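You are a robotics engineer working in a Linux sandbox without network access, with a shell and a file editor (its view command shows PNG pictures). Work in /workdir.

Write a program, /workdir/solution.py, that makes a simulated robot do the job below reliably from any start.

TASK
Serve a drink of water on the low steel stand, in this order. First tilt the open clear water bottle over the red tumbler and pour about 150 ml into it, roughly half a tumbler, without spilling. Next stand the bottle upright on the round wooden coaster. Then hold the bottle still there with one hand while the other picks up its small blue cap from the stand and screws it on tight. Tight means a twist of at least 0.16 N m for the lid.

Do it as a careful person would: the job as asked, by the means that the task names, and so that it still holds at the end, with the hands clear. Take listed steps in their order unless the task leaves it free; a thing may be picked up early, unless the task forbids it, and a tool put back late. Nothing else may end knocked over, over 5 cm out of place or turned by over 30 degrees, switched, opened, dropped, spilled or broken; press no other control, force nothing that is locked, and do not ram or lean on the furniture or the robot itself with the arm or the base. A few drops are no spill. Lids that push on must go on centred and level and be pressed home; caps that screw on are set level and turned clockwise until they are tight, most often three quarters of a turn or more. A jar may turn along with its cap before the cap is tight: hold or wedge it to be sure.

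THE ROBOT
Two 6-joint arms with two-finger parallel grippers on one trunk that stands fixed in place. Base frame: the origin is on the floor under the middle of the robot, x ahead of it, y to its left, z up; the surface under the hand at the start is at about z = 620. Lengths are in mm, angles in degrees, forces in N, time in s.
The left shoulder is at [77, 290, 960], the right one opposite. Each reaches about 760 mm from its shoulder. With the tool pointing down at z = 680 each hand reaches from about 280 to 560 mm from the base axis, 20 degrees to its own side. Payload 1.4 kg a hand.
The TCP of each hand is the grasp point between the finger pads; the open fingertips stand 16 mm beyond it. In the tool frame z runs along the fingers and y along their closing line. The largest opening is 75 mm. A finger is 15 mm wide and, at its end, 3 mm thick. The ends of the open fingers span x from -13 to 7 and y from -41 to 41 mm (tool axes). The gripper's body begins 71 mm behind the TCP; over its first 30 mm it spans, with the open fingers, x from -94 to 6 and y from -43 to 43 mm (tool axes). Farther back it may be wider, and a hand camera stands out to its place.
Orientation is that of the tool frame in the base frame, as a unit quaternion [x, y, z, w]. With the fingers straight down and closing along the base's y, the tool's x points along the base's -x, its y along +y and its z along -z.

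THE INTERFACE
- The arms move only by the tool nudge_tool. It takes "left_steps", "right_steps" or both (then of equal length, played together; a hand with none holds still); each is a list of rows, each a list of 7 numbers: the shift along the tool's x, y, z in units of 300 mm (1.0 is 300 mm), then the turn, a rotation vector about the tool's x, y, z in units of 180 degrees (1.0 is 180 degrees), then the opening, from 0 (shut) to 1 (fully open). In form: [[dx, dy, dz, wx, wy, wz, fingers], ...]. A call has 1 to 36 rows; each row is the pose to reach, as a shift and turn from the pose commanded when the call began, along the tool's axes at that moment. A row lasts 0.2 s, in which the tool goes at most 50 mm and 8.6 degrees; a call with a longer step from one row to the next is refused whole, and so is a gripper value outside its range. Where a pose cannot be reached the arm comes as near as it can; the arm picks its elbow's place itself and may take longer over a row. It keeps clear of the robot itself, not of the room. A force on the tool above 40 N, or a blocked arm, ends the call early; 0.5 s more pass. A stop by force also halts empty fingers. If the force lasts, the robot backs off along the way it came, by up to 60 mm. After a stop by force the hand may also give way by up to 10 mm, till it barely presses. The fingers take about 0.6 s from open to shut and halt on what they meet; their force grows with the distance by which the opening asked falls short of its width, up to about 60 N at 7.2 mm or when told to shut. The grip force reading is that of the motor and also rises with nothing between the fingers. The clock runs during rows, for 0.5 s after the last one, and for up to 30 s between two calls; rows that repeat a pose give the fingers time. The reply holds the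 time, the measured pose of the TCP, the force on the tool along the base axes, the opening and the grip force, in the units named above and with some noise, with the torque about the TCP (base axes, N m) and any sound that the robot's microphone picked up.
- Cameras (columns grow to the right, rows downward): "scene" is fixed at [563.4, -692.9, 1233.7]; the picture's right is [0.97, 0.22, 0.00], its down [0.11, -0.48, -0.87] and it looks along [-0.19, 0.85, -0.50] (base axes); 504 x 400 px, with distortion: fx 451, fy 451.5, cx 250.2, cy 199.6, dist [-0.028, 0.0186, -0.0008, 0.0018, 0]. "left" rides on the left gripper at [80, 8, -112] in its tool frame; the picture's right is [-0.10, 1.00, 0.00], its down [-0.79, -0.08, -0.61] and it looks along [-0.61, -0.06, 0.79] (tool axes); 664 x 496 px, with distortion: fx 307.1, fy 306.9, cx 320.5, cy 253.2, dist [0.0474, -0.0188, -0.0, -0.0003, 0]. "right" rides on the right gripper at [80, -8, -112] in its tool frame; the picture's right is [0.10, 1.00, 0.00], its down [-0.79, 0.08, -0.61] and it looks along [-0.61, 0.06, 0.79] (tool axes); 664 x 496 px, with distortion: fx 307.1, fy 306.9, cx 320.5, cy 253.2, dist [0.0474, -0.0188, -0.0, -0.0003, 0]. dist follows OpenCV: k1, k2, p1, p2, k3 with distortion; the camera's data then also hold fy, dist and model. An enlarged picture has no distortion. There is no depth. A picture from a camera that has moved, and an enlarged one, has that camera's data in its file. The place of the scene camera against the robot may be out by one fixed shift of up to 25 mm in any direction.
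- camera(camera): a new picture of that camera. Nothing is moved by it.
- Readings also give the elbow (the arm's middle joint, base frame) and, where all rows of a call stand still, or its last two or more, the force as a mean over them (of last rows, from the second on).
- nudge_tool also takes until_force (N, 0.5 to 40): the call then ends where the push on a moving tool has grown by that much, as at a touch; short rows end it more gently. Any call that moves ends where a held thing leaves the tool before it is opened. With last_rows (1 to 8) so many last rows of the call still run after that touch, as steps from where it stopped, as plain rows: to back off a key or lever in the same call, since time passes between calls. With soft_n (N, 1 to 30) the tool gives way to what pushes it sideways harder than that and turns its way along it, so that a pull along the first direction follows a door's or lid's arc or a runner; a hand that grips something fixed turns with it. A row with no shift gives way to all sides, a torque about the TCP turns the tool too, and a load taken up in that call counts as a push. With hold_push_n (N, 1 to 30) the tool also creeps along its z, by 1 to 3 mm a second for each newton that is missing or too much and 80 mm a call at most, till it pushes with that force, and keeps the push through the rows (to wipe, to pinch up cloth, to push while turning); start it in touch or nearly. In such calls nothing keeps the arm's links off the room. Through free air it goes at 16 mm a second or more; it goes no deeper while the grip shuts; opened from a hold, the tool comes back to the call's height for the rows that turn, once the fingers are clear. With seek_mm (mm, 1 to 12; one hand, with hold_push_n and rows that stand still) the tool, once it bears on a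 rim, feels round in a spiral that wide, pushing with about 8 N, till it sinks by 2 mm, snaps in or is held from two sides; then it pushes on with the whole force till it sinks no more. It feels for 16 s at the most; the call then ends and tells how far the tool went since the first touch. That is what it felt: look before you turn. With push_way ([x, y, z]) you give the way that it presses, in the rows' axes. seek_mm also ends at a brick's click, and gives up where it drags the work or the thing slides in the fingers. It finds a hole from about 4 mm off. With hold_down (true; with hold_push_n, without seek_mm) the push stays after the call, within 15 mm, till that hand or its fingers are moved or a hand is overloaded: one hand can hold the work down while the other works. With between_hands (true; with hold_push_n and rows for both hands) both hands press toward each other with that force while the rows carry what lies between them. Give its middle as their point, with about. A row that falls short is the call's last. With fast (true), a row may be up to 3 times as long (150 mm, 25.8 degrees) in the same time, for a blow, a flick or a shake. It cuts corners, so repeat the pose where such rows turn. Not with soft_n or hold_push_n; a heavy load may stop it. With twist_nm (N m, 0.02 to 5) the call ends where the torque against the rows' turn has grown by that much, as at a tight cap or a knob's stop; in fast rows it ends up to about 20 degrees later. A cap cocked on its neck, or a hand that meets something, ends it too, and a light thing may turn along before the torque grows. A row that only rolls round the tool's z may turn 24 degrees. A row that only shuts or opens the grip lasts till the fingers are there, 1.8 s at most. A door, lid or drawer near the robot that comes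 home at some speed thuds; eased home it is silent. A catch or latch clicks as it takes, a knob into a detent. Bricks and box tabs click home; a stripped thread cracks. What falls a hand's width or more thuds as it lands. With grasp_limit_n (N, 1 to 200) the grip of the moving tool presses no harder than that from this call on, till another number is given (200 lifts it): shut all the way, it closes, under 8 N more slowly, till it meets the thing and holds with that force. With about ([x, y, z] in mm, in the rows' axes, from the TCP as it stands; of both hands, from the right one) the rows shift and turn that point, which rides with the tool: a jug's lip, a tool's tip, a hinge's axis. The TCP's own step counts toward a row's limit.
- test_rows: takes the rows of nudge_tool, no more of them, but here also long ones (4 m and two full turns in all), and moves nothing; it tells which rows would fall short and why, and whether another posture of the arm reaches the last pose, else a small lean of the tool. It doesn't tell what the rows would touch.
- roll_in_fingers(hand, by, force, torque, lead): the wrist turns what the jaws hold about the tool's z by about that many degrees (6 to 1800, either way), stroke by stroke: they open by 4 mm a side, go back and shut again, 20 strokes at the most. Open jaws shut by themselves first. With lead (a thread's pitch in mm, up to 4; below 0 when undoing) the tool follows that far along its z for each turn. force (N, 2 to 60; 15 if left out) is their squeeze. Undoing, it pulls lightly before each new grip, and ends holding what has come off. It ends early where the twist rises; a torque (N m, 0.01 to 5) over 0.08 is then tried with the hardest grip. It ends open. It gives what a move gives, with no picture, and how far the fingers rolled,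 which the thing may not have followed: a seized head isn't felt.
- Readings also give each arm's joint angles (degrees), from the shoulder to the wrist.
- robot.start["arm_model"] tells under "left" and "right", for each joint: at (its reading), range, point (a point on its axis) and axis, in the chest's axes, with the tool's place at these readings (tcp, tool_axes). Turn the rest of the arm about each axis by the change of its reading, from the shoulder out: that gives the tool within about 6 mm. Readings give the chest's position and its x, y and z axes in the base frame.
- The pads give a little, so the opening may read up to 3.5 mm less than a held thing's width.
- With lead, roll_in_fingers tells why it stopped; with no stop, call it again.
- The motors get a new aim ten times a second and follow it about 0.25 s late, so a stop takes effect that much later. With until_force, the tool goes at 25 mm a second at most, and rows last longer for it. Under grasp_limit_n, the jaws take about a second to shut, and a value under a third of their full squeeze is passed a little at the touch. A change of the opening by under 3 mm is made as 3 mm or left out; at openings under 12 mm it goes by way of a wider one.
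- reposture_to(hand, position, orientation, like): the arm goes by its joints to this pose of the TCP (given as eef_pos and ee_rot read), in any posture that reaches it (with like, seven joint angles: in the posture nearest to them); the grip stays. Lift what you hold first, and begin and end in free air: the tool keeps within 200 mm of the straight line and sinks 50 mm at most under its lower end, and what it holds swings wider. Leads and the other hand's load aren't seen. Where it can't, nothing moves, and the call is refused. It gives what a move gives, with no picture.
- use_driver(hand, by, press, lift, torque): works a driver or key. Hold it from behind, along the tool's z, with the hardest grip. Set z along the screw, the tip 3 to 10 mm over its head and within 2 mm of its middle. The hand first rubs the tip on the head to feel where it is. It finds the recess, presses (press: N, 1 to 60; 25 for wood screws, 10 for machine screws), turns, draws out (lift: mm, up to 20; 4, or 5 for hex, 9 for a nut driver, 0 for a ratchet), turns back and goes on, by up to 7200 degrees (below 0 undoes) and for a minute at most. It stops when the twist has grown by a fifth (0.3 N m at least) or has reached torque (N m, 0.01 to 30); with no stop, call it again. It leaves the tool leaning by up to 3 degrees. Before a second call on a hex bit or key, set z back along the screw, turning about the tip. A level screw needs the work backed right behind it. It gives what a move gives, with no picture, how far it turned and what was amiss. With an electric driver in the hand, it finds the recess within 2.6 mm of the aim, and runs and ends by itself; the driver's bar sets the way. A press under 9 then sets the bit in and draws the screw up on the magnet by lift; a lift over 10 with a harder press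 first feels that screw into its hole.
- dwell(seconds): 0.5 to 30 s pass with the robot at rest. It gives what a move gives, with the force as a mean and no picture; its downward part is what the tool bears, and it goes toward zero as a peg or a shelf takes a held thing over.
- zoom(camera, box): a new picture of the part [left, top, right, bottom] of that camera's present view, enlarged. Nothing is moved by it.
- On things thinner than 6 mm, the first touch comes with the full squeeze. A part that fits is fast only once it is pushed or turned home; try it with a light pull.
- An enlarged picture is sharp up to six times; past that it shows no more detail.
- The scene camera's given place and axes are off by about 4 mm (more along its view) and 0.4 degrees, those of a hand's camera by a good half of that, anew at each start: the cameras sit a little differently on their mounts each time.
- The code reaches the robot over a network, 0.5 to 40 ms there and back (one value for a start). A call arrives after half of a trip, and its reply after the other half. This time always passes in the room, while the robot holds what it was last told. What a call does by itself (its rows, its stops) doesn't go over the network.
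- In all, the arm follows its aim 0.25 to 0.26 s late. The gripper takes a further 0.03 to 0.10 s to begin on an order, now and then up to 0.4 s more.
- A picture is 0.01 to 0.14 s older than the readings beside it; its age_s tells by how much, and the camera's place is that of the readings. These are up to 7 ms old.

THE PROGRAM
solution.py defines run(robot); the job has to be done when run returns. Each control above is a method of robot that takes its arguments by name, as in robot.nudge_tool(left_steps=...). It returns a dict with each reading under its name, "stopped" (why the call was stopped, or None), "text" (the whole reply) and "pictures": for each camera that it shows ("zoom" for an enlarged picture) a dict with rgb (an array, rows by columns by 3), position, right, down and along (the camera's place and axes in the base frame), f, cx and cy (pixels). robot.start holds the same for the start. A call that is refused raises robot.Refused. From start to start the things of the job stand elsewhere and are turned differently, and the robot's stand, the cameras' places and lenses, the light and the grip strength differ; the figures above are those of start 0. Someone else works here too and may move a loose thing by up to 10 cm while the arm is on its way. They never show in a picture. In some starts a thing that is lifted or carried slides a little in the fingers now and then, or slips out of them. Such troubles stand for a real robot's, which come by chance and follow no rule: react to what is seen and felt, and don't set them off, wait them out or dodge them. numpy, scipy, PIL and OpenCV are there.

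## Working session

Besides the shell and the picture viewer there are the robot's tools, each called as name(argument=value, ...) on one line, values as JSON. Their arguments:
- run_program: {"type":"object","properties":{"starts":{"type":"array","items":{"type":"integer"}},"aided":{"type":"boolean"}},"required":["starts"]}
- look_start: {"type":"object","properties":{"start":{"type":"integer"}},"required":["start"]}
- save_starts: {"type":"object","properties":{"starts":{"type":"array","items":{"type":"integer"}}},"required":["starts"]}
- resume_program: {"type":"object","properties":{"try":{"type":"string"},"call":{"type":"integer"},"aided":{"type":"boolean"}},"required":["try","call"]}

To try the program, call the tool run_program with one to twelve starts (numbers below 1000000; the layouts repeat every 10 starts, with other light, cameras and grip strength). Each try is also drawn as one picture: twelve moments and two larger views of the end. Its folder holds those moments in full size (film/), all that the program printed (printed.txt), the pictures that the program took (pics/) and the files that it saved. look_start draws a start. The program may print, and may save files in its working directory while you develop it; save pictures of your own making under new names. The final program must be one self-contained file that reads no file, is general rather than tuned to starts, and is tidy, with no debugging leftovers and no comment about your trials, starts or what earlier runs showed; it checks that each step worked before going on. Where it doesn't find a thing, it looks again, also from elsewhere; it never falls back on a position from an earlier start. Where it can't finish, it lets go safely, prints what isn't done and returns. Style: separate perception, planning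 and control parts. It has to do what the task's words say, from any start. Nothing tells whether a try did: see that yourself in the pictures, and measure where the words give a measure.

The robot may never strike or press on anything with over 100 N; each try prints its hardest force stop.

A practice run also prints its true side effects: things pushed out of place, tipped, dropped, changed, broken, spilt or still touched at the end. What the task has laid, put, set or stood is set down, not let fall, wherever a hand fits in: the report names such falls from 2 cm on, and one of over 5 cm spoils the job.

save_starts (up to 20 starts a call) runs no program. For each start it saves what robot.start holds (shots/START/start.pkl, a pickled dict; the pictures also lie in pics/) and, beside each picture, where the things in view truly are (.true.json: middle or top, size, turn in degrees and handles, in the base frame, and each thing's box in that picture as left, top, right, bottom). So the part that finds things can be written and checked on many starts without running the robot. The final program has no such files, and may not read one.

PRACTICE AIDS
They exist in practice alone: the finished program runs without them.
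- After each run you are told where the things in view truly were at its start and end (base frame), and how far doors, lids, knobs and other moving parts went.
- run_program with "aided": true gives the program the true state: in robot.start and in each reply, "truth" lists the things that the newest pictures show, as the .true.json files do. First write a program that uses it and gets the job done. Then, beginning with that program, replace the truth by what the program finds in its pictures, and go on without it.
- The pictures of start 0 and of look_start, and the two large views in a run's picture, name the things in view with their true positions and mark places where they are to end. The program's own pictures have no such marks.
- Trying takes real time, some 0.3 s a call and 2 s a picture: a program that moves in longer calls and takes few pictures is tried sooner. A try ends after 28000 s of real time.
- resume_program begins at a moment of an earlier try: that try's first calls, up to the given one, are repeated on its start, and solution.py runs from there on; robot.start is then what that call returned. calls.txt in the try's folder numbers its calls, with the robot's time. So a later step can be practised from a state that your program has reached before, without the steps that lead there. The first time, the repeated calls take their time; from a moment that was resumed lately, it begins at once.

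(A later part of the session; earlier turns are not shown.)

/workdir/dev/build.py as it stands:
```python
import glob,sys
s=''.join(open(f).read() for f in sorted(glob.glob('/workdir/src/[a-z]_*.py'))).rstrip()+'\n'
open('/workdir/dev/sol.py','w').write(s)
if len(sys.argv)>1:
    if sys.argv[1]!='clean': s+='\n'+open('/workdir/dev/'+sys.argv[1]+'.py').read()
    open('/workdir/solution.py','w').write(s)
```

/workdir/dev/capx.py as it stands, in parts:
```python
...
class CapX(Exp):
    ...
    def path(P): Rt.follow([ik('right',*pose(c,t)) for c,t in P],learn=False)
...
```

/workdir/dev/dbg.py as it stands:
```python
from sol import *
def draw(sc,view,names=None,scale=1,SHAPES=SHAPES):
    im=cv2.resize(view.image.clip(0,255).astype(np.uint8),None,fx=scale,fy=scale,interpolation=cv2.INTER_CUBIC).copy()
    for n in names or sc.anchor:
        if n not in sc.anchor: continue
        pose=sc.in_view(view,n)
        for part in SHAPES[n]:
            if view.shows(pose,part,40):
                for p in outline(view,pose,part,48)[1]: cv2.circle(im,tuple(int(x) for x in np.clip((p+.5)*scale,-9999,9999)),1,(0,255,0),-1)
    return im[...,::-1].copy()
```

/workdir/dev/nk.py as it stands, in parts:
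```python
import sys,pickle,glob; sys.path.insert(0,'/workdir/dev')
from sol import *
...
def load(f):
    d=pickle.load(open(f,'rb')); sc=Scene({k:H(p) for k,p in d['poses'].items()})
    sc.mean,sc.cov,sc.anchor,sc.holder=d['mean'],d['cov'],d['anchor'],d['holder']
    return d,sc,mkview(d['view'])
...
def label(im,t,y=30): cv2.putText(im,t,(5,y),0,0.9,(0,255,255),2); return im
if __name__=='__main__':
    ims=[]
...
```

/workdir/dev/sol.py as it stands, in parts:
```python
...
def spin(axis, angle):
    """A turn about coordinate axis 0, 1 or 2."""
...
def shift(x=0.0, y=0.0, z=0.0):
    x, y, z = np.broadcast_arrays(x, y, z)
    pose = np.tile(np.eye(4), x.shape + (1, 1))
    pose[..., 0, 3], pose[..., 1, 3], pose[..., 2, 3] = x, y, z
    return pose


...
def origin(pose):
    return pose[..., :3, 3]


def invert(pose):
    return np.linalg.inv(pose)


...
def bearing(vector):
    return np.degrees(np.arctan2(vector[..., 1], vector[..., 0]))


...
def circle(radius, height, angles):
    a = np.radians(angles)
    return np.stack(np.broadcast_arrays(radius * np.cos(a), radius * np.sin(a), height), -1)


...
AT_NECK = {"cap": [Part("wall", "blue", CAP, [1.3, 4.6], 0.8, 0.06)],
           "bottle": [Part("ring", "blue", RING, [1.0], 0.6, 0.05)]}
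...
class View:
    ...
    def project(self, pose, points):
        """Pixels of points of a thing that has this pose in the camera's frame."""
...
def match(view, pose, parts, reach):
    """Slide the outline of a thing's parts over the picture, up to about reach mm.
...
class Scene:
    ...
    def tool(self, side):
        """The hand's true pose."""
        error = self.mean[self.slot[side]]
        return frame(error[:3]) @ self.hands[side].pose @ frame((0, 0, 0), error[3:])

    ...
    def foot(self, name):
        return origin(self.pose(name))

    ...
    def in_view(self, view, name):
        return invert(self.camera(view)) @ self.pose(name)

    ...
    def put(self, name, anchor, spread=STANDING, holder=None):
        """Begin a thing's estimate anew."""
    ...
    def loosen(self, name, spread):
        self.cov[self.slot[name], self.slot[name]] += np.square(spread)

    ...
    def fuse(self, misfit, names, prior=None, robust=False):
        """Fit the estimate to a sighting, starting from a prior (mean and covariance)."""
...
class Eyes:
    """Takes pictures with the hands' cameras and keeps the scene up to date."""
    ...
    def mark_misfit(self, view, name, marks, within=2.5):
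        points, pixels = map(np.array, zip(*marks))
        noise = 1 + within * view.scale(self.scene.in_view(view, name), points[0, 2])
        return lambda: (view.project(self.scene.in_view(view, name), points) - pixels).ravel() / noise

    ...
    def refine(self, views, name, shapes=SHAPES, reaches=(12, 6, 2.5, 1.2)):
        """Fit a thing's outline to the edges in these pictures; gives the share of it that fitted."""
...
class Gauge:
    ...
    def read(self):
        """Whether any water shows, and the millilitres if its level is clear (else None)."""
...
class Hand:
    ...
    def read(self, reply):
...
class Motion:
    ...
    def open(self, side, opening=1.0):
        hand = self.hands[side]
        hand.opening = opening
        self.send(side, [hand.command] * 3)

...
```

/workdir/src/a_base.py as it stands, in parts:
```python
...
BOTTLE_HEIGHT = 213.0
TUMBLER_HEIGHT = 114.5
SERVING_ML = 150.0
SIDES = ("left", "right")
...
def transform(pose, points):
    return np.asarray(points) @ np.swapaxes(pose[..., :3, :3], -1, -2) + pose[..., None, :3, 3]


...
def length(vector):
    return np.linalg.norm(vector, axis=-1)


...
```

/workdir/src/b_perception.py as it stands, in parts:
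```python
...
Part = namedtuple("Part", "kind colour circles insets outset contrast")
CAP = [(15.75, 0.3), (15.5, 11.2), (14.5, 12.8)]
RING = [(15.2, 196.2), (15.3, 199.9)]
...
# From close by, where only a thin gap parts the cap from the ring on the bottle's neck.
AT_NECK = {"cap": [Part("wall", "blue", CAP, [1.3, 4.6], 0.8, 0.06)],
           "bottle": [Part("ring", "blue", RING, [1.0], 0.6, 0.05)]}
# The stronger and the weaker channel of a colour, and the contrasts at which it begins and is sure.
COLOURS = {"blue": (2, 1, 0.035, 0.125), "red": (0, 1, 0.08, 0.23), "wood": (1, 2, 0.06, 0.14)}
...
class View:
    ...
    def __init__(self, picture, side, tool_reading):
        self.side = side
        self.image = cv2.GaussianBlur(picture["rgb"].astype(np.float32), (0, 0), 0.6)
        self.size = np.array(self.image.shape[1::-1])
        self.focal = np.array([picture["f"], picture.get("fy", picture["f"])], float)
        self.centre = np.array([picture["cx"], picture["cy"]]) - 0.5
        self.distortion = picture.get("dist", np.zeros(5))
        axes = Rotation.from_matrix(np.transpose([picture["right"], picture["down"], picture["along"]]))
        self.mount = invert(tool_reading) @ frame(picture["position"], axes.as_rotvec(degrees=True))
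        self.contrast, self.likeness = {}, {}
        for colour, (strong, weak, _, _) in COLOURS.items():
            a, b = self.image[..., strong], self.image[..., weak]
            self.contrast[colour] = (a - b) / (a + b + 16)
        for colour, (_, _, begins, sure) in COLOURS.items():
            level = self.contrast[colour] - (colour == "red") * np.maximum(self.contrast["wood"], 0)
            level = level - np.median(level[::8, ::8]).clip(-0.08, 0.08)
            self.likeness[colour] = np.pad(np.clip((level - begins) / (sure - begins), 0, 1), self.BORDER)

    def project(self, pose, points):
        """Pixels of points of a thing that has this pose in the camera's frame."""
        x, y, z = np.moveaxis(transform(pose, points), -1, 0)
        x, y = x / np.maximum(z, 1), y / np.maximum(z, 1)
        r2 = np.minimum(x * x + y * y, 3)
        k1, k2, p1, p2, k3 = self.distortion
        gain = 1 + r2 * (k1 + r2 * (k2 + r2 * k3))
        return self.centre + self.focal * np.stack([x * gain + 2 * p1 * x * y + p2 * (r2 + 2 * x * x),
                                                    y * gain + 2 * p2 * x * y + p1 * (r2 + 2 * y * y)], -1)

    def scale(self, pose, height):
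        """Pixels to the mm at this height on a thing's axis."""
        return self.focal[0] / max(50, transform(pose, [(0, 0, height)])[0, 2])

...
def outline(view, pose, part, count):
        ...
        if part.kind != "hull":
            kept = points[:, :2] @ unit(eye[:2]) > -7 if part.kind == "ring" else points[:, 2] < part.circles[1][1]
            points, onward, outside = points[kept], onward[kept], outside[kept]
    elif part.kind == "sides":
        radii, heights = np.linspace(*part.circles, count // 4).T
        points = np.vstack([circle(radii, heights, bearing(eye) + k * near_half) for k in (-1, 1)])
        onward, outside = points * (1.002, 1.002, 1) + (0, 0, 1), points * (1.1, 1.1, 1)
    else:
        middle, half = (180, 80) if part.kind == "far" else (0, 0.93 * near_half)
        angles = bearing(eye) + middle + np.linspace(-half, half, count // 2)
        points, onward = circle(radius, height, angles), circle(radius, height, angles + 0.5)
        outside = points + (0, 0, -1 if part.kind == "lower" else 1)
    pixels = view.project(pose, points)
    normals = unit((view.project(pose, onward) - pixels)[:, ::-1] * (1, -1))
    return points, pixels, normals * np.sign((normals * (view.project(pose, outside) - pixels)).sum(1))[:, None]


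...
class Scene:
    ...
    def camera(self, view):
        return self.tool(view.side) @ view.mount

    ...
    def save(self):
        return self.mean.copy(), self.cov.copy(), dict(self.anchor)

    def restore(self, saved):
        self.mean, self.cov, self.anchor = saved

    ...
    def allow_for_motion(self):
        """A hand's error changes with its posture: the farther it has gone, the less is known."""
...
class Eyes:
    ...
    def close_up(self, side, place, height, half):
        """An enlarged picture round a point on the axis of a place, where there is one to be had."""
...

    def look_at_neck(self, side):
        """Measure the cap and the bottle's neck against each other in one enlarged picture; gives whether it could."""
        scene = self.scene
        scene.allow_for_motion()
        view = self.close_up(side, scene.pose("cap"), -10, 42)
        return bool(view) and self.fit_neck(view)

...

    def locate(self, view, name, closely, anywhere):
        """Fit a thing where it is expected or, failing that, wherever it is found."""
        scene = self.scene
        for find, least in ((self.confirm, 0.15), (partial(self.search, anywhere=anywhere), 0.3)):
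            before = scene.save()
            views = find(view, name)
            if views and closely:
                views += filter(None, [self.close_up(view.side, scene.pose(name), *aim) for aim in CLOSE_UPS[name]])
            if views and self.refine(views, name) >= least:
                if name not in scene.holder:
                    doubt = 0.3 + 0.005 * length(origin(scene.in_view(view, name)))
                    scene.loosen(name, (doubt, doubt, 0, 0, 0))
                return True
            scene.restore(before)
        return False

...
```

View /tmp/m1.png

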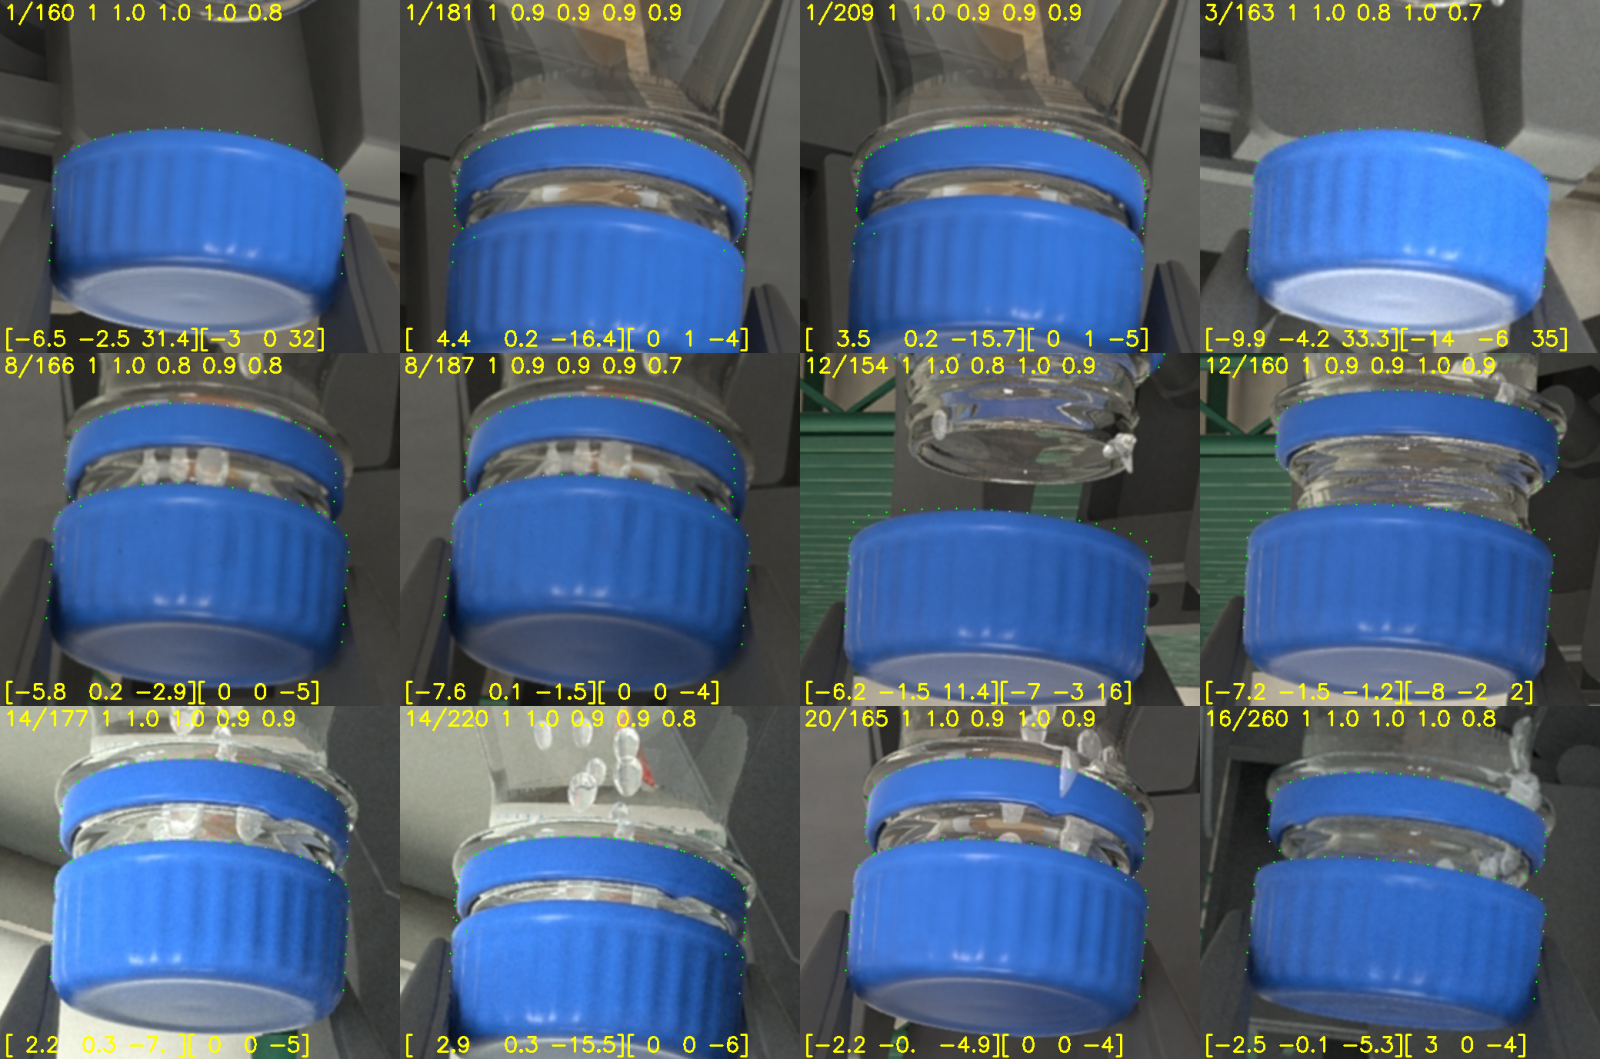

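```bash
cd /workdir && cat > dev/t_neck2.py <<'E'
from nk import *
import sol
from multiprocessing import Pool
def measure(v,kind):
    R,G,B=np.moveaxis(v.image,-1,0)
    if kind=='ratio': return (B-G)/(B+G+16)
    if kind=='r80': return 1.3*(B-G)/(B+G+80)
    if kind=='br16': return .6*(B-R)/(B+R+16)
    if kind=='br80': return .8*(B-R)/(B+R+80)
    if kind=='diff': d=B-(R+G)/2; return d/np.percentile(d,97)*.35
def fit(sc,v,zmax):
    e=Eyes(None,sc); sc0=[]
    for name,spread in (("bottle",(5,5,3,.2,.2)),("cap",(6,3,3,1.0,1.0))):
        sc.loosen(name,spread)
        score,marks=match(v,sc.in_view(v,name),AT_NECK[name],17)
        if score<=.5: return False
        sc.fuse(e.mark_misfit(v,name,marks,.3),(v.side,name))
        shapes={name:[AT_NECK[name][0]._replace(circles=[(15.75,.3),(15.75-.023*zmax,zmax),(14.5,12.8)])]} if name=='cap' else AT_NECK
        if e.refine([v],name,shapes,(2,2,1.2,.7))<.6: return False
        if name=='bottle':
            pose=sc.in_view(v,name); a=bearing(origin(invert(pose)))+np.linspace(-90,90,19)
            band=np.vstack([circle(15.5,195,a),circle(15.3,200.3,a[::-1])])
            cv2.fillPoly(v.likeness['blue'],[np.int32(v.project(pose,band)+v.BORDER)],0)
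    return True
def one(a):
    f,kind,zmax=a
    d,sc,v=load(f); t=d['truth']
    if t['bottle']['tilt']>1 or t['cap']['centre'][2]<830 or t['cap'].get('tilt',0)>2: return None
    v.contrast['blue']=measure(v,kind)
    tr=np.array(t['cap']['centre'])-t['bottle']['centre']-(0,0,110.1)
    sc.put('bottle',shift(*sc.foot('bottle')),(2,2,2,.1,.1))
    held='cap' in sc.holder
    sc.put('cap',shift(*(sc.foot('bottle')+(0,0,210.3)+tr))@spin(2,bearing(sc.tool('right')[:3,2])),(2,2,2,.5,.5))
    if not fit(sc,v,zmax): return 'miss'
    R=spin(2,-bearing(sc.tool('right')[:3,2]))[:3,:3]
    return R@(sc.foot('cap')-origin(sc.pose('bottle')@shift(z=210.3))-tr),held,tr[2]
if __name__=='__main__':
    fs=sorted(glob.glob('/workdir/runs/032*/neck*'))
    with Pool(8) as p:
      for kind in ('ratio','r80','br16','br80','diff'):
        for zmax in (11.2,5):
            r=p.map(one,[(f,kind,zmax) for f in fs]); g=[x for x in r if isinstance(x,tuple)]
            out=[]
            for sel in (lambda x:x[1] and x[2]<-3,lambda x:not x[1],lambda x:x[2]>5):
                E=np.array([x[0] for x in g if sel(x)]); out.append('n%d %s %s max%.0f'%(len(E),np.median(E,0),E.std(0),np.abs(E-np.median(E,0)).max()))
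            print(kind,zmax,'miss',r.count('miss'),' | '.join(out))
E
nproc; python3 dev/t_neck2.py
```

```text
2
ratio 11.2 miss 30 n28 [-1.1  0.  -0.8] [2.9 0.4 1.3] max6 | n23 [-1.2 -0.3 -1.4] [1.8 0.3 1. ] max4 | n24 [-0.   0.1 -1. ] [1.6 0.9 0.5] max5
ratio 5 miss 30 n28 [-1.7 -0.1 -0.8] [2.7 0.4 1.3] max6 | n23 [-1.3 -0.4 -1.2] [1.9 0.3 1. ] max4 | n24 [ 0.   0.1 -1. ] [1.6 0.9 0.6] max5
r80 11.2 miss 31 n27 [-1.3  0.1 -0.8] [2.8 0.6 1.2] max5 | n23 [-1.4 -0.3 -1.2] [1.9 0.3 1. ] max4 | n24 [-0.1  0.1 -0.8] [1.5 0.9 0.4] max4
r80 5 miss 31 n27 [-1.4 -0.1 -0.8] [2.5 0.6 1.1] max5 | n23 [-1.3 -0.4 -1.2] [1.9 0.3 1. ] max5 | n24 [ 0.1  0.1 -0.9] [1.3 0.9 0.6] max4
br16 11.2 miss 24 n32 [-1.2  0.  -1.1] [2.9 0.6 1.3] max6 | n25 [-0.9 -0.3 -1.7] [1.9 0.3 1. ] max4 | n24 [-0.2  0.  -1. ] [1.4 0.9 0.4] max3
br16 5 miss 24 n32 [-1.1 -0.  -0.8] [2.4 0.6 1.2] max5 | n25 [-1.4 -0.4 -1.4] [2.1 0.4 1.1] max5 | n24 [ 0.1  0.  -1.1] [1.4 0.9 0.5] max4
br80 11.2 miss 26 n31 [-1.4  0.1 -0.8] [2.7 0.6 1.2] max5 | n25 [-1.  -0.3 -1.6] [1.9 0.3 1. ] max4 | n23 [ 0.3  0.1 -1. ] [1.6 0.9 0.5] max5
br80 5 miss 27 n30 [-1.2 -0.  -0.9] [2.3 0.5 1.2] max5 | n25 [-1.3 -0.4 -1.3] [1.9 0.4 1. ] max4 | n23 [-0.1  0.1 -1. ] [1.5 0.9 0.6] max5
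diff 11.2 miss 28 n29 [-1. -0. -1.] [3.1 0.6 1.3] max10 | n24 [-1.4 -0.3 -1.3] [2.  0.3 1. ] max4 | n24 [ 0.2  0.2 -0.8] [1.7 0.9 0.7] max4
diff 5 miss 27 n30 [-1.1 -0.  -0.8] [2.6 0.6 1.1] max6 | n24 [-1.4 -0.3 -1.3] [2.  0.3 0.9] max5 | n24 [-0.   0.1 -0.6] [1.3 0.9 0.5] max4
```

```bash
cd /workdir && python3 - <<'E'
s=open('src/b_perception.py').read()
s=s.replace('''(180, 80) if part.kind == "far" else (0, 0.93 * near_half)''','''{"far": (180, 80), "front": (0, 25)}.get(part.kind, (0, 0.93 * near_half))''').replace('''-1 if part.kind == "lower" else 1''','''1 if part.kind in ("upper", "far") else -1''')
open('src/b_perception.py','w').write(s)
s=open('dev/t_neck2.py').read()
i=s.index("        shapes={name"); j=s.index("        if e.refine")
s=s[:i]+'''        shapes={'cap':[Part('sides','blue',[(15.75,1.5),(15.75-.023*zmax,zmax)],[1],1,.06),Part('front','blue',[(15.75,.3)],[1],1,.06)],'bottle':[Part('sides','blue',[(15.2,196.8),(15.3,199.3)],[1],1,.05),Part('front','blue',[(15.2,196.2)],[1],1,.05)]}
'''+s[j:]
s=s.replace("('ratio','r80','br16','br80','diff')","('ratio','br80')").replace("(11.2,5)","(10,5)").replace("Pool(8)","Pool(2)")
s+='''    print([f[23:].replace('neck_','')[:-4] for f,x in zip(fs,r) if x=='miss'])
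    print([(f[23:].replace('neck_','')[:-4],int(x[0][0])) for f,x in zip(fs,r) if isinstance(x,tuple) and abs(x[0][0])>3])
'''
open('dev/t_neck2.py','w').write(s)
E
python3 dev/build.py; python3 dev/t_neck2.py
```

```text
ratio 10 miss 26 n32 [-0.9 -0.  -1.1] [2.8 0.4 1.2] max6 | n23 [-0.7 -0.2 -1.4] [2.2 0.3 1.2] max4 | n24 [-0.5  0.  -0.6] [1.2 0.9 0.7] max3
ratio 5 miss 26 n32 [-1.  -0.  -1.3] [2.6 0.4 1.1] max6 | n23 [-0.9 -0.2 -1.3] [2.2 0.3 1.2] max4 | n24 [-0.9  0.  -0.4] [1.1 0.9 0.7] max3
br80 10 miss 17 n35 [-1.  -0.1 -1. ] [2.7 0.6 1.2] max7 | n29 [-0.7 -0.2 -1.6] [2.6 0.3 1.3] max4 | n24 [-0.5 -0.  -0.5] [1.3 0.9 0.6] max4
br80 5 miss 17 n35 [-0.9 -0.1 -1. ] [2.6 0.5 1.2] max6 | n29 [-0.9 -0.2 -1.6] [2.6 0.3 1.3] max4 | n24 [-1.  -0.  -0.2] [1.1 0.9 0.7] max3
['14/220', '14/226', '14/230', '14/236', '14/246', '14/250', '20/193', '20/198', '20/201', '20/204', '20/211', '20/215', '20/218', '20/221', '20/233', '20/247', '3/209']
[('1/170', 3), ('1/191', 3), ('1/204', 3), ('1/209', 3), ('1/224', 3), ('1/226', 3), ('1/233', 3), ('1/237', 3), ('1/240', 3), ('1/245', 3), ('14/171', -3), ('14/177', 3), ('14/181', -3), ('14/183', -3), ('14/190', 3), ('14/206', 4), ('16/218', -4), ('16/260', -3), ('20/153', -3), ('20/159', -4), ('20/169', -3), ('20/236', -3), ('8/229', -3)]
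```

```bash
cd /workdir && cat > /tmp/z.py <<'E'
import sys; sys.path.insert(0,'/workdir/dev')
from t_neck2 import *
ims=[]
for a in ['1/191','20/159','14/171','14/177']:
    s,n=a.split('/'); d,sc,v=load('/workdir/runs/032_start%s/neck_%s.pkl'%(s,n)); t=d['truth']
    tr=np.array(t['cap']['centre'])-t['bottle']['centre']-(0,0,110.1)
    sc.put('bottle',shift(*sc.foot('bottle')),(2,2,2,.1,.1)); sc.put('cap',shift(*(sc.foot('bottle')+(0,0,210.3)+tr))@spin(2,bearing(sc.tool('right')[:3,2])),(2,2,2,.5,.5))
    fit(sc,v,10); print(a,t['cap']['size'],t['bottle']['size'],origin(sc.in_view(v,'cap')),origin(sc.in_view(v,'bottle')@shift(z=198)),v.focal, sc.mean[6:12])
    im=draw(sc,v,['cap','bottle'],4,AT_NECK); c=(v.project(sc.in_view(v,'cap'),[(0,0,0)])[0]*4).astype(int)
    im=im[c[1]-330:c[1]+220]; ims.append(label(np.hstack([im[:,c[0]-480:c[0]-280],im[:,c[0]+280:c[0]+480]]),a))
cv2.imwrite('/tmp/m1.png',np.hstack(ims))
E
python3 /tmp/z.py
```

```text
1/191 [32.0, 32.0, 13.0] [64.0, 64.0, 213.0] [  1.2 -19.4 146.8] [  1.3 -24.4 144.1] [877.2 877.2] [ 2.2 -2.5 -0.8 -0.9 -0.5  1.6]
20/159 [32.0, 32.0, 13.0] [64.0, 64.0, 213.0] [  2.8 -21.9 139. ] [  3.4 -29.8 144.9] [841.7 841.7] [ 5.9 -1.8  1.3 -0.1 -0.4 -0.6]
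14/171 [32.0, 32.0, 13.0] [64.0, 64.0, 213.0] [  3.6 -25.1 135.7] [  3.9 -32.5 139.1] [818.6 818.6] [-0.6 -0.7 -0.7  2.3  0.8  0.3]
14/177 [32.0, 32.0, 13.0] [64.0, 64.0, 213.0] [  3.4 -25.1 135.6] [  3.6 -30.3 133.6] [818.6 818.6] [ 0.4  0.7  2.5  2.1 -0.6  0.4]
```

View /tmp/m1.png

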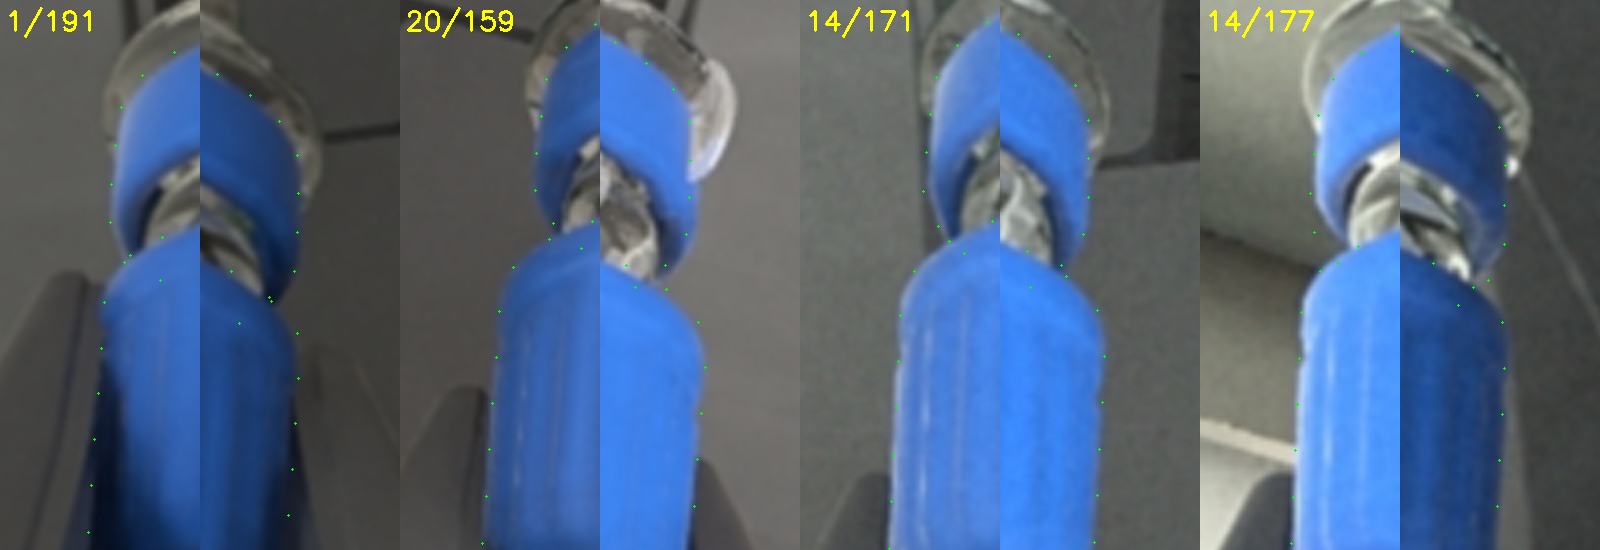

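```bash
cd /workdir && python3 - <<'E'
def sub(f,a,b):
    s=open(f).read(); assert s.count(a)>=1,(f,a); open(f,'w').write(s.replace(a,b))
B='src/b_perception.py'
sub(B,'''{"far": (180, 80), "front": (0, 25)}.get(part.kind, (0, 0.93 * near_half))''','''(180, 80) if part.kind == "far" else (0, 0.93 * near_half)''')
sub(B,'''1 if part.kind in ("upper", "far") else -1''','''-1 if part.kind == "lower" else 1''')
s=open(B).read()
i=s.index('    def look_at_neck'); j=s.index('    def locate')
s=s[:i]+'''    def look_at_neck(self):
        """Fit the ring on the bottle's neck and the cap in one enlarged picture from the right.

        Gives how far aside of the mouth and how high over it the cap's near edge appears, or None.
        """
        scene = self.scene
        scene.allow_for_motion()
        view = self.close_up("right", scene.pose("cap"), -10, 42)
        return view and self.fit_neck(view)

    def fit_neck(self, view):
        scene, before = self.scene, self.scene.save()
        view.rate("blue", *np.percentile(view.contrast["blue"], 97) * np.array([0.3, 0.6]))
        for name, spread in (("bottle", (5, 5, 3, 0.2, 0.2)), ("cap", (5, 3, 3, 1, 0.5))):
            scene.loosen(name, spread)
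            score, marks = match(view, scene.in_view(view, name), AT_NECK[name], 17)
            self.dbg = getattr(self, "dbg", []) + [score]
            if score < 0.5:
                scene.restore(before)
                return None
            scene.fuse(self.mark_misfit(view, name, marks, 0.3), (view.side, name))
            self.dbg += [self.refine([view], name, AT_NECK, (2, 2, 1.2, 0.7))]
            view.blank("blue", scene.in_view(view, "bottle"), RING[0][0], RING[0][1] - 1, RING[1][1] + 0.4)
        eye, cap = origin(scene.camera(view)), scene.pose("cap")
        edge = transform(cap, [circle(*CAP[0], bearing(transform(invert(cap), [eye])[0]))])[0]
        mouth = shift(*scene.foot("bottle")) @ spin(2, bearing(eye - scene.foot("bottle"))) @ shift(CAP[0][0], 0, MOUTH)
        eye, edge = transform(invert(mouth), [eye, edge])
        return tuple((eye + (edge - eye) * eye[0] / (eye[0] - edge[0]))[1:])

'''+s[j:]
open(B,'w').write(s)
sub(B,'''        for colour, (_, _, begins, sure) in COLOURS.items():
            level = self.contrast[colour] - (colour == "red") * np.maximum(self.contrast["wood"], 0)
            level = level - np.median(level[::8, ::8]).clip(-0.08, 0.08)
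            self.likeness[colour] = np.pad(np.clip((level - begins) / (sure - begins), 0, 1), self.BORDER)
''','''        for colour, (_, _, begins, sure) in COLOURS.items():
            self.rate(colour, begins, sure)

    def rate(self, colour, begins, sure):
        """Give each pixel a likeness to the colour, from 0 to 1 between these two contrasts."""
        level = self.contrast[colour] - (colour == "red") * np.maximum(self.contrast["wood"], 0)
        level = level - np.median(level[::8, ::8]).clip(-0.08, 0.08)
        self.likeness[colour] = np.pad(np.interp(level, (begins, sure), (0, 1)).astype(np.float32), self.BORDER)

    def blank(self, colour, pose, radius, low, high):
        """Take the colour out of the near half of a band round a thing."""
        angles = bearing(origin(invert(pose))) + np.linspace(-90, 90, 19)
        band = self.project(pose, np.vstack([circle(radius, low, angles), circle(radius, high, angles[::-1])]))
        cv2.fillPoly(self.likeness[colour], [np.int32(band + self.BORDER)], 0)
''')
sub('src/a_base.py','TUMBLER_HEIGHT = 114.5\n','MOUTH = 210.3       # the height on the bottle at which the cap rests before it slips over the neck\nTUMBLER_HEIGHT = 114.5\n')
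E
python3 dev/build.py; cat > dev/t_neck2.py <<'E'
from nk import *
from multiprocessing import Pool
def one(f,reset=True):
    d,sc,v=load(f); t=d['truth']
    tr=np.array(t['cap']['centre'])-t['bottle']['centre']-(0,0,110.1)
    if t['bottle']['tilt']>1 or t['cap']['centre'][2]<830: return None
    if reset:
        rng=np.random.default_rng(1); sc.put('bottle',shift(*sc.foot('bottle')),(2,2,2,.1,.1))
        sc.put('cap',shift(*(sc.foot('bottle')+(0,0,210.3)+tr+rng.normal(0,3,3)))@spin(2,bearing(sc.tool('right')[:3,2])),(2,2,2,.5,.5))
    e=Eyes(None,sc); r=e.fit_neck(v)
    R=spin(2,-bearing(sc.tool('right')[:3,2]))[:3,:3]
    return r,R@tr,t['cap'].get('tilt',0),e.dbg
if __name__=='__main__':
  for run in sys.argv[1:]:
    fs=sorted(glob.glob(run+'/neck*'))
    with Pool(2) as p: res=p.map(one,fs)
    print(run[9:],' '.join('%s:%s'%(f[-7:-4],('%.1f,%.1f'%x[0] if x[0] else 'MISS'+str(np.array(x[3])))+('' if length(x[1][:2])<1.5 and x[1][2]<-2.5 else '*')) for f,x in zip(fs,res) if x and x[1][2]<6),'minscore',np.min([x[3] for x in res if x and x[0]],0))
E
python3 dev/t_neck2.py runs/032_start{1,3,8,12,14,16,20}
```

```text
start1 170:-0.2,-5.2 176:0.0,-5.9 181:0.1,-5.8 184:0.0,-5.8 191:-0.1,-6.3 195:0.1,-6.3 197:0.1,-6.3 204:-0.0,-6.7 209:0.1,-6.8 212:0.0,-6.8 219:-0.1,-7.3 224:-0.0,-7.4 226:-0.0,-7.3 233:-0.2,-7.9 237:0.1,-7.8 240:0.1,-7.9 245:-0.3,-8.3* minscore [0.9 0.8 1.  0.8]
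start3 172:0.1,-4.9 178:0.0,-5.4 182:0.1,-5.4 185:0.1,-5.4 192:-0.1,-5.9 197:0.1,-6.0 199:0.1,-6.1 202:0.1,-6.1 209:0.2,-10.9 minscore [0.9 0.6 1.  0.2]
start8 160:0.1,-4.8 166:-0.4,-5.1 181:0.2,-4.8 187:-0.5,-5.0 202:0.1,-4.7 208:-0.3,-5.1 223:0.2,-4.6 229:0.1,-5.3 243:4.7,3.0* 255:4.1,3.2* 266:4.3,3.1* 277:4.7,1.5* 289:4.3,1.7* 301:6.1,3.2* minscore [0.9 0.7 0.9 0.7]
start12 160:1.0,-2.8* 172:0.7,-3.1* 184:1.0,-3.7* 190:5.2,-3.7* 205:0.3,-3.8* 211:4.4,-4.1* 225:2.4,-4.0* 235:0.3,-3.6* 241:1.0,-4.1* 256:0.0,-4.0* 262:0.5,-5.4* 277:-2.9,-2.4* 283:-3.0,-3.5* minscore [0.7 0.2 0.9 0.7]
start14 171:0.1,-4.8 177:0.1,-10.7 181:-0.0,-5.6 183:0.0,-5.5 190:-0.2,-10.4 194:0.0,-6.0 197:-0.1,-6.0 199:-0.0,-5.9 206:-0.2,-7.0 210:-0.0,-6.6 213:0.0,-6.5 220:-0.2,-7.6 226:0.0,-11.3* 230:0.0,-11.1* 236:0.1,-11.0* 246:MISS[0.]* 250:0.2,-5.9 251:-3.2,-5.8 minscore [0.8 0.4 0.8 0.2]
start16 212:-0.2,3.0* 224:-0.0,-5.0 230:-0.2,-5.6 234:0.1,-5.6 236:-0.1,-5.6 243:-0.2,-6.2 248:0.1,-5.5 252:-0.1,-5.4 258:0.1,-5.2* 260:0.1,-5.3* minscore [0.9 0.7 0.8 0.8]
start20 159:0.1,-4.8 165:-0.1,-5.5 169:0.2,-5.5 172:0.1,-5.4 179:-0.1,-5.9 183:0.1,-6.0 186:0.2,-6.0 193:-0.1,-11.0 198:0.1,-10.9 201:0.0,-11.1 204:-0.0,-10.9 211:-0.0,-7.1 215:0.1,-7.0 218:0.1,-11.0 221:-0.0,-7.0 228:-0.1,-7.6 233:-0.0,-11.1 236:-0.1,-10.9 241:-0.3,-11.3 247:0.2,-11.0* minscore [0.9 0.7 0.9 0.3]
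```

```bash
cd /workdir && cat > /tmp/z.py <<'E'
import sys; sys.path.insert(0,'/workdir/dev')
from nk import *
ims=[]
for a in ['14/177','20/193','3/209','12/262']:
    s,n=a.split('/'); d,sc,v=load('/workdir/runs/032_start%s/neck_%s.pkl'%(s,n)); t=d['truth']
    tr=np.array(t['cap']['centre'])-t['bottle']['centre']-(0,0,110.1)
    rng=np.random.default_rng(1);sc.put('bottle',shift(*sc.foot('bottle')),(2,2,2,.1,.1)); sc.put('cap',shift(*(sc.foot('bottle')+(0,0,210.3)+tr+rng.normal(0,3,3)))@spin(2,bearing(sc.tool('right')[:3,2])),(2,2,2,.5,.5))
    e=Eyes(None,sc); print(a,e.fit_neck(v),np.array(e.dbg),tr)
    im=draw(sc,v,['cap','bottle'],1,AT_NECK); L=cv2.cvtColor((v.likeness['blue'][220:-220,220:-220]*255).astype(np.uint8),cv2.COLOR_GRAY2BGR)
    ims.append(np.vstack([im[170:420,180:490],L[170:420,180:490]]))
cv2.imwrite('/tmp/m1.png',np.hstack(ims))
E
python3 /tmp/z.py
```

```text
14/177 (np.float64(0.14398649695100776), np.float64(-10.747300329004553)) [0.9 0.8 0.9 0.3] [ 0.   0.  -5.1]
20/193 (np.float64(-0.07054041320165988), np.float64(-10.991745839987779)) [0.9 0.9 1.  0.3] [ 0.  -1.  -6.1]
3/209 (np.float64(0.23363388030173485), np.float64(-10.86409392805244)) [0.9 0.8 1.  0.2] [-1.   0.  -6.1]
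12/262 (np.float64(0.45090010677390324), np.float64(-5.423336034560126)) [1.  0.9 0.9 0.8] [-13.   -8.    0.9]
```

View /tmp/m1.png

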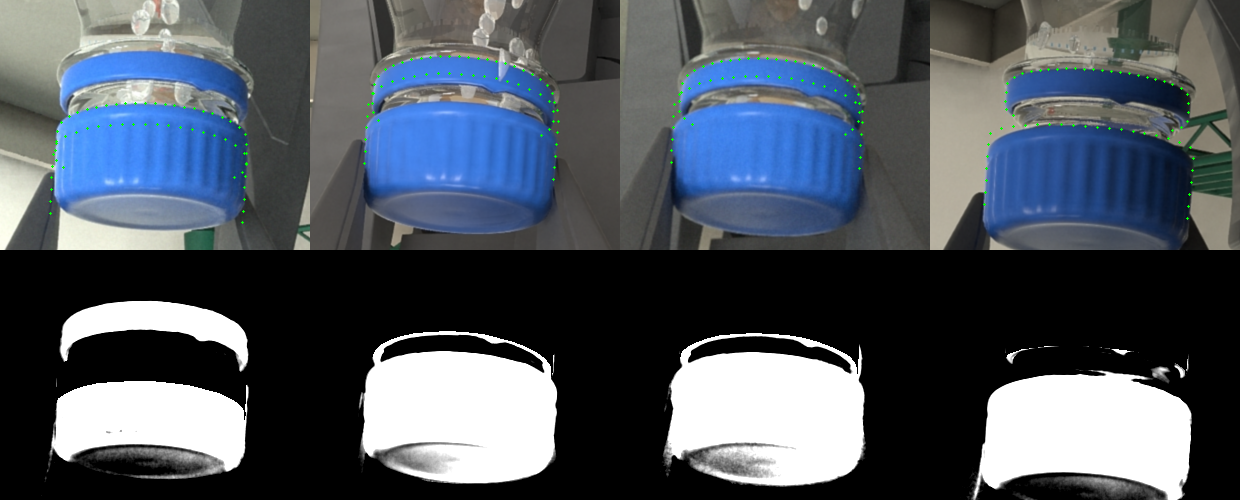

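```bash
cd /workdir && python3 - <<'E'
def sub(f,a,b):
    s=open(f).read(); assert s.count(a)>=1,(f,a); open(f,'w').write(s.replace(a,b))
B='src/b_perception.py'
s=open(B).read()
i=s.index('    def blank(self'); j=s.index('    def project(self')
open(B,'w').write(s[:i]+s[j:])
sub(B,'''        for name, spread in (("bottle", (5, 5, 3, 0.2, 0.2)), ("cap", (5, 3, 3, 1, 0.5))):
            scene.loosen(name, spread)
''','''        blue, thick = view.likeness["blue"], int(6.5 * view.scale(scene.in_view(view, "cap"), 0)) | 1
        cap = cv2.morphologyEx(blue, cv2.MORPH_OPEN, cv2.getStructuringElement(cv2.MORPH_ELLIPSE, (thick, thick)))
        for name, likeness, spread in (("bottle", blue - cap, (5, 5, 3, 0.2, 0.2)), ("cap", cap, (5, 3, 3, 1, 0.5))):
            view.likeness["blue"] = likeness
            scene.loosen(name, spread)
''')
sub(B,'''            view.blank("blue", scene.in_view(view, "bottle"), RING[0][0], RING[0][1] - 1, RING[1][1] + 0.4)
''','')
sub(B,'[1.3, 4.6], 0.8','[1.3], 0.8')
sub(B,'RING, [1.0], 0.6','RING, [1.3], 0.8')
E
python3 dev/build.py; time python3 dev/t_neck2.py runs/032_start{1,3,8,12,14,16,20}
```

```text
start1 170:-0.1,-5.2 176:-0.1,-5.8 181:0.0,-5.8 184:0.0,-5.8 191:-0.1,-6.3 195:0.1,-6.4 197:0.0,-6.3 204:-0.1,-6.8 209:0.1,-6.9 212:0.0,-6.8 219:-0.3,-7.3 224:-0.0,-7.4 226:-0.0,-7.4 233:-0.1,-7.9 237:0.1,-7.9 240:0.1,-7.9 245:-0.3,-8.3* minscore [0.9 0.7 1.  0.8]
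start3 172:0.2,-4.8 178:-0.1,-5.4 182:0.1,-5.4 185:0.1,-5.4 192:-0.1,-6.0 197:0.1,-6.0 199:0.2,-6.0 202:0.2,-6.1 209:-0.2,-6.6 minscore [0.9 0.7 1.  0.8]
start8 160:0.2,-4.8 166:-0.3,-5.2 181:0.3,-4.9 187:-0.4,-5.3 202:0.4,-5.1 208:-0.2,-5.3 223:0.4,-5.1 229:-0.2,-5.0 243:4.8,2.8* 255:3.9,3.3* 266:4.5,3.5* 277:4.8,1.3* 289:4.5,1.5* 301:6.4,3.3* minscore [0.8 0.6 0.9 0.6]
start12 160:1.0,-2.9* 172:0.7,-3.1* 184:1.0,-3.6* 190:5.3,-3.7* 205:0.3,-3.8* 211:4.5,-4.4* 225:2.3,-4.1* 235:0.2,-3.6* 241:1.0,-4.2* 256:-0.0,-4.0* 262:0.4,-5.2* 277:-2.9,-2.3* 283:-3.2,-3.2* minscore [0.5 0.2 0.9 0.7]
start14 171:0.1,-4.8 177:-0.1,-5.8 181:-0.1,-5.4 183:-0.0,-5.3 190:-0.3,-6.3 194:-0.1,-5.9 197:-0.2,-5.9 199:-0.1,-5.9 206:-0.2,-6.9 210:-0.0,-6.5 213:0.0,-6.5 220:-0.1,-7.5 226:-0.1,-6.3* 230:-0.2,-6.5* 236:-0.2,-6.4* 246:MISS[0.2]* 250:0.4,-5.8 251:-2.7,-5.6 minscore [0.8 0.5 0.8 0.5]
start16 212:-0.3,3.1* 224:-0.0,-4.9 230:-0.4,-5.6 234:-0.1,-5.5 236:-0.1,-5.6 243:-0.3,-6.1 248:-0.1,-5.4 252:-0.0,-5.3 258:0.0,-5.3* 260:0.4,-5.3* minscore [0.9 0.7 0.8 0.7]
start20 159:0.2,-4.8 165:-0.1,-5.5 169:0.1,-5.3 172:0.2,-5.4 179:-0.1,-6.0 183:-0.0,-6.0 186:0.4,-6.0 193:0.0,-6.7 198:-0.1,-6.5 201:0.1,-6.5 204:0.1,-6.6 211:-0.2,-7.2 215:0.2,-7.0 218:0.2,-7.1 221:-0.0,-7.0 228:-0.1,-7.6 233:0.0,-7.8 236:-0.1,-7.7 241:-0.1,-8.2 247:0.0,-7.7* minscore [0.9 0.7 0.9 0.7]
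real	0m14.935s
user	0m26.239s
sys	0m1.233s
```

```bash
cd /workdir && tail -n +8 runs/032_start7/log.txt | cut -c1-130 | head -20; echo; grep -v "look#.* r " runs/032_start16/log.txt | cut -c1-130 | head -22; echo;  cut -c1-130 runs/032_start19/log.txt | sed -n 3,40p
```

```text
   20   look#24 l bot[ 3 -1 -2]0/4 miss: [ 2.1  0.7  1.6 -0.6 -0.4 -1.3]
   24 STOP nudge_tool stopped in row 3 (left hand): the held thing left the tool; the commanded pose is now the measured one | tim
   24 TROUBLE the left arm was stopped: stopped in row 3 (left hand): the held thing left the tool; the commanded pose is now the 
   33 END

    9   look#7 l coa[ 0 -3  0] tum[ 2 -1 -1] bot[0 0 1] cap[ 707 -174  626] miss: [ 1.5 -0.6 -9.8 -1.9  3.2 -2.1]
   11 plan grasp the bottle [16] 
   14   look#12 l tum[ 0  5 -1] bot[-7  6  1] cap[3 4 0] miss:coa [  3.1  -2.3 -14.2  -2.5   3.4  -3.6]
   16   look#17 l tum[-4  7  0] bot[-8  6  0] cap[ 1 12  0] miss:coa [  4.9  -3.4 -13.8  -3.4   3.6  -3.6]
   18   look#21 l tum[-6  7  0] bot[-6  1  0] miss:coa,cap [  6.9  -2.3 -14.1  -2.6   4.6  -2.3]
   22 shut left 59.70
   22   look#25 l bot[-9  3  1]0/2 miss: [  6.6  -2.2 -13.4  -2.6   4.6  -2.3]
   25 STOP nudge_tool stopped in row 3 (left hand): the arm was blocked; the commanded pose is now the measured one | time_s: 24.8
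   25 TROUBLE the left arm was stopped: stopped in row 3 (left hand): the arm was blocked; the commanded pose is now the measured 
   26   look#30 l bot[-7  3  6]1/1 miss: [  6.3  -2.1 -12.9  -2.6   4.6  -2.3]
   28   look#32 l bot[-8  4  5]1/1 miss: [  6.1  -2.  -12.4  -2.6   4.6  -2.3]
   28 plan pour [223] tum12
   28 plan watch the tumbler [111] 
   33   look#37 l bot[-8 -3  4]1/1 miss: [  5.9  -3.7 -12.5  -2.6   4.5  -2.2]
   38   look#43 l bot[-5 -4  3]47/47 miss: [ 3.8 -1.2 -9.9 -2.6  4.5 -1.9]
   40   look#49 l bot[-5 -1  2]55/55 miss: [  3.6   1.6 -10.2  -3.3   4.1  -0.4]
   57 pour 72.06 True 66.16 66.16
   57   look#59 l bot[-5 -1  1]71/71 miss: [ 2.9  2.2 -9.4 -3.6  4.1 -0.2]
   66 pour 76.47 True 73.15 73.15
   66   look#67 l bot[-6 -1  0]76/76 miss: [ 2.3  3.1 -8.6 -3.5  4.2 -0.3]
   74 pour 79.04 True 79.57 79.57
   74   look#75 l bot[-7 -1  0]79/79 miss: [ 2.1  3.4 -8.4 -3.5  4.2 -0.5]

    8 plan grasp the bottle [13] 
   11   look#10 l coa[ 0 -4  0] tum[ 4 -5 -1] bot[ 0 -3  1] cap[ 1 -8  0] miss: [ 0.4 -1.5 -4.2  1.  -0.2  1. ]
   14   look#15 l coa[-1 -6  0] tum[ 4 -6 -1] bot[-1 -3  1] cap[-2 -7  0] miss: [ 1.7 -0.8 -4.3  1.   0.6  0.3]
   16   look#20 l bot[-1 -4  1] cap[-3 -7  0] miss:coa,tum [ 2.6  0.  -4.4  1.2  0.7  0.6]
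   21 shut left 59.80
   21   look#25 l bot[ 0 -5 -1]0/4 miss: [ 2.5  0.  -4.2  1.2  0.7  0.6]
   24   look#29 l bot[ 2 -2  3]3/0 miss: [ 2.4  0.  -4.1  1.2  0.7  0.6]
   26   look#31 l bot[ 1 -2  3]3/2 miss: [ 2.3  0.  -3.9  1.2  0.7  0.6]
   26 plan pour [443] tum12
   26 plan watch the tumbler [130] 
   29   look#34 r tum[  3 -10  -1] bot[ 2 -5  0]3/2 miss:coa,cap [-1.   3.9 -1.2  3.4 -0.3 -4.5]
   34   look#36 l bot[ 0 -7  3]2/0 miss: [ 2.1 -1.3 -4.1  1.4  0.6  0.7]
   34   look#40 r tum[  2 -10  -1] bot[  1 -10   0]2/2 miss: [-1.4  5.   0.6  3.4  0.1 -4.6]
   40   look#42 l bot[ 5 -5  2]47/47 miss: [ 2.5 -2.7 -4.9  0.5  0.1  2.6]
   40   look#46 r tum[ 2 -8 -1] bot[ 1 -9 -1]47/48 miss: [ 0.5  5.9  0.9  3.2  0.2 -5.2]
   42   look#48 l bot[ 2 -7 -1]55/55 miss: [-1.  -5.6 -6.6 -0.2  0.9  3.2]
   42   look#52 r tum[ 3 -7 -1] bot[ 2 -9 -1]55/56 miss: [ 0.5  6.2  1.   3.3  0.2 -5.2]
   58 pour 72.06 True 51.23 51.23
   58   look#58 l bot[ 2 -8 -1]72/72 miss: [-1.2 -6.  -6.  -0.2  1.1  3. ]
   58   look#62 r tum[ 3 -6 -1] bot[-10   1 -20]72/90 miss: [ 0.2  6.6  0.8  3.4  0.2 -5.1]
   68 pour 76.47 True 51.23 51.23
   68   look#66 l  miss:bot [-0.5 -6.5 -4.4 -0.1  1.2  2.9]
   68   look#70 r tum[ 3 -7 -1] bot[-13  21 -29]60/84 miss: [ 0.1  6.3  0.6  3.4  0.2 -5.1]
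   76 pour 79.04 True 50.62 50.62
   76   look#74 l  miss:bot [-0.7 -5.2 -3.4  0.7  1.4  2.9]
   76   look#78 r tum[ 3 -8 -1] bot[-13  30 -32]55/82 miss: [-0.1  6.1  0.5  3.5  0.2 -5. ]
   83 pour 80.88 True 51.85 51.85
   83   look#82 l  miss:bot [-0.5 -4.1 -3.5  0.7  1.4  2.9]
   83   look#86 r tum[ 3 -7 -1] bot[-13  35 -31]55/81 miss: [-0.2  6.   0.6  3.5  0.1 -5. ]
   90 pour 82.52 True 51.85 51.85
   90   look#90 l  miss:bot [-0.1 -3.5 -3.7  0.3  1.4  2.8]
   90   look#94 r tum[ 3 -7 -1] bot[-14  36 -30]57/80 miss: [-0.1  6.2  0.5  3.4  0.2 -5.1]
   95 TROUBLE a pose is out of the left arm's reach
   95 plan pour [441] tum13
   95 plan watch the tumbler [142] 
   96   look#98 r coa[-2 -5  0] tum[ 3 -8 -1] miss:bot,cap [-1.2  4.7 -0.7  3.2  0.8 -5.8]
  100   look#100 l  miss:bot [ 0.2 -1.7 -2.  -0.   1.3  2.6]
  100   look#104 r tum[ 3 -6 -1] bot[ -5  35 -10]39/12 miss: [-1.5  5.1 -0.2  3.1  1.1 -6. ]
```

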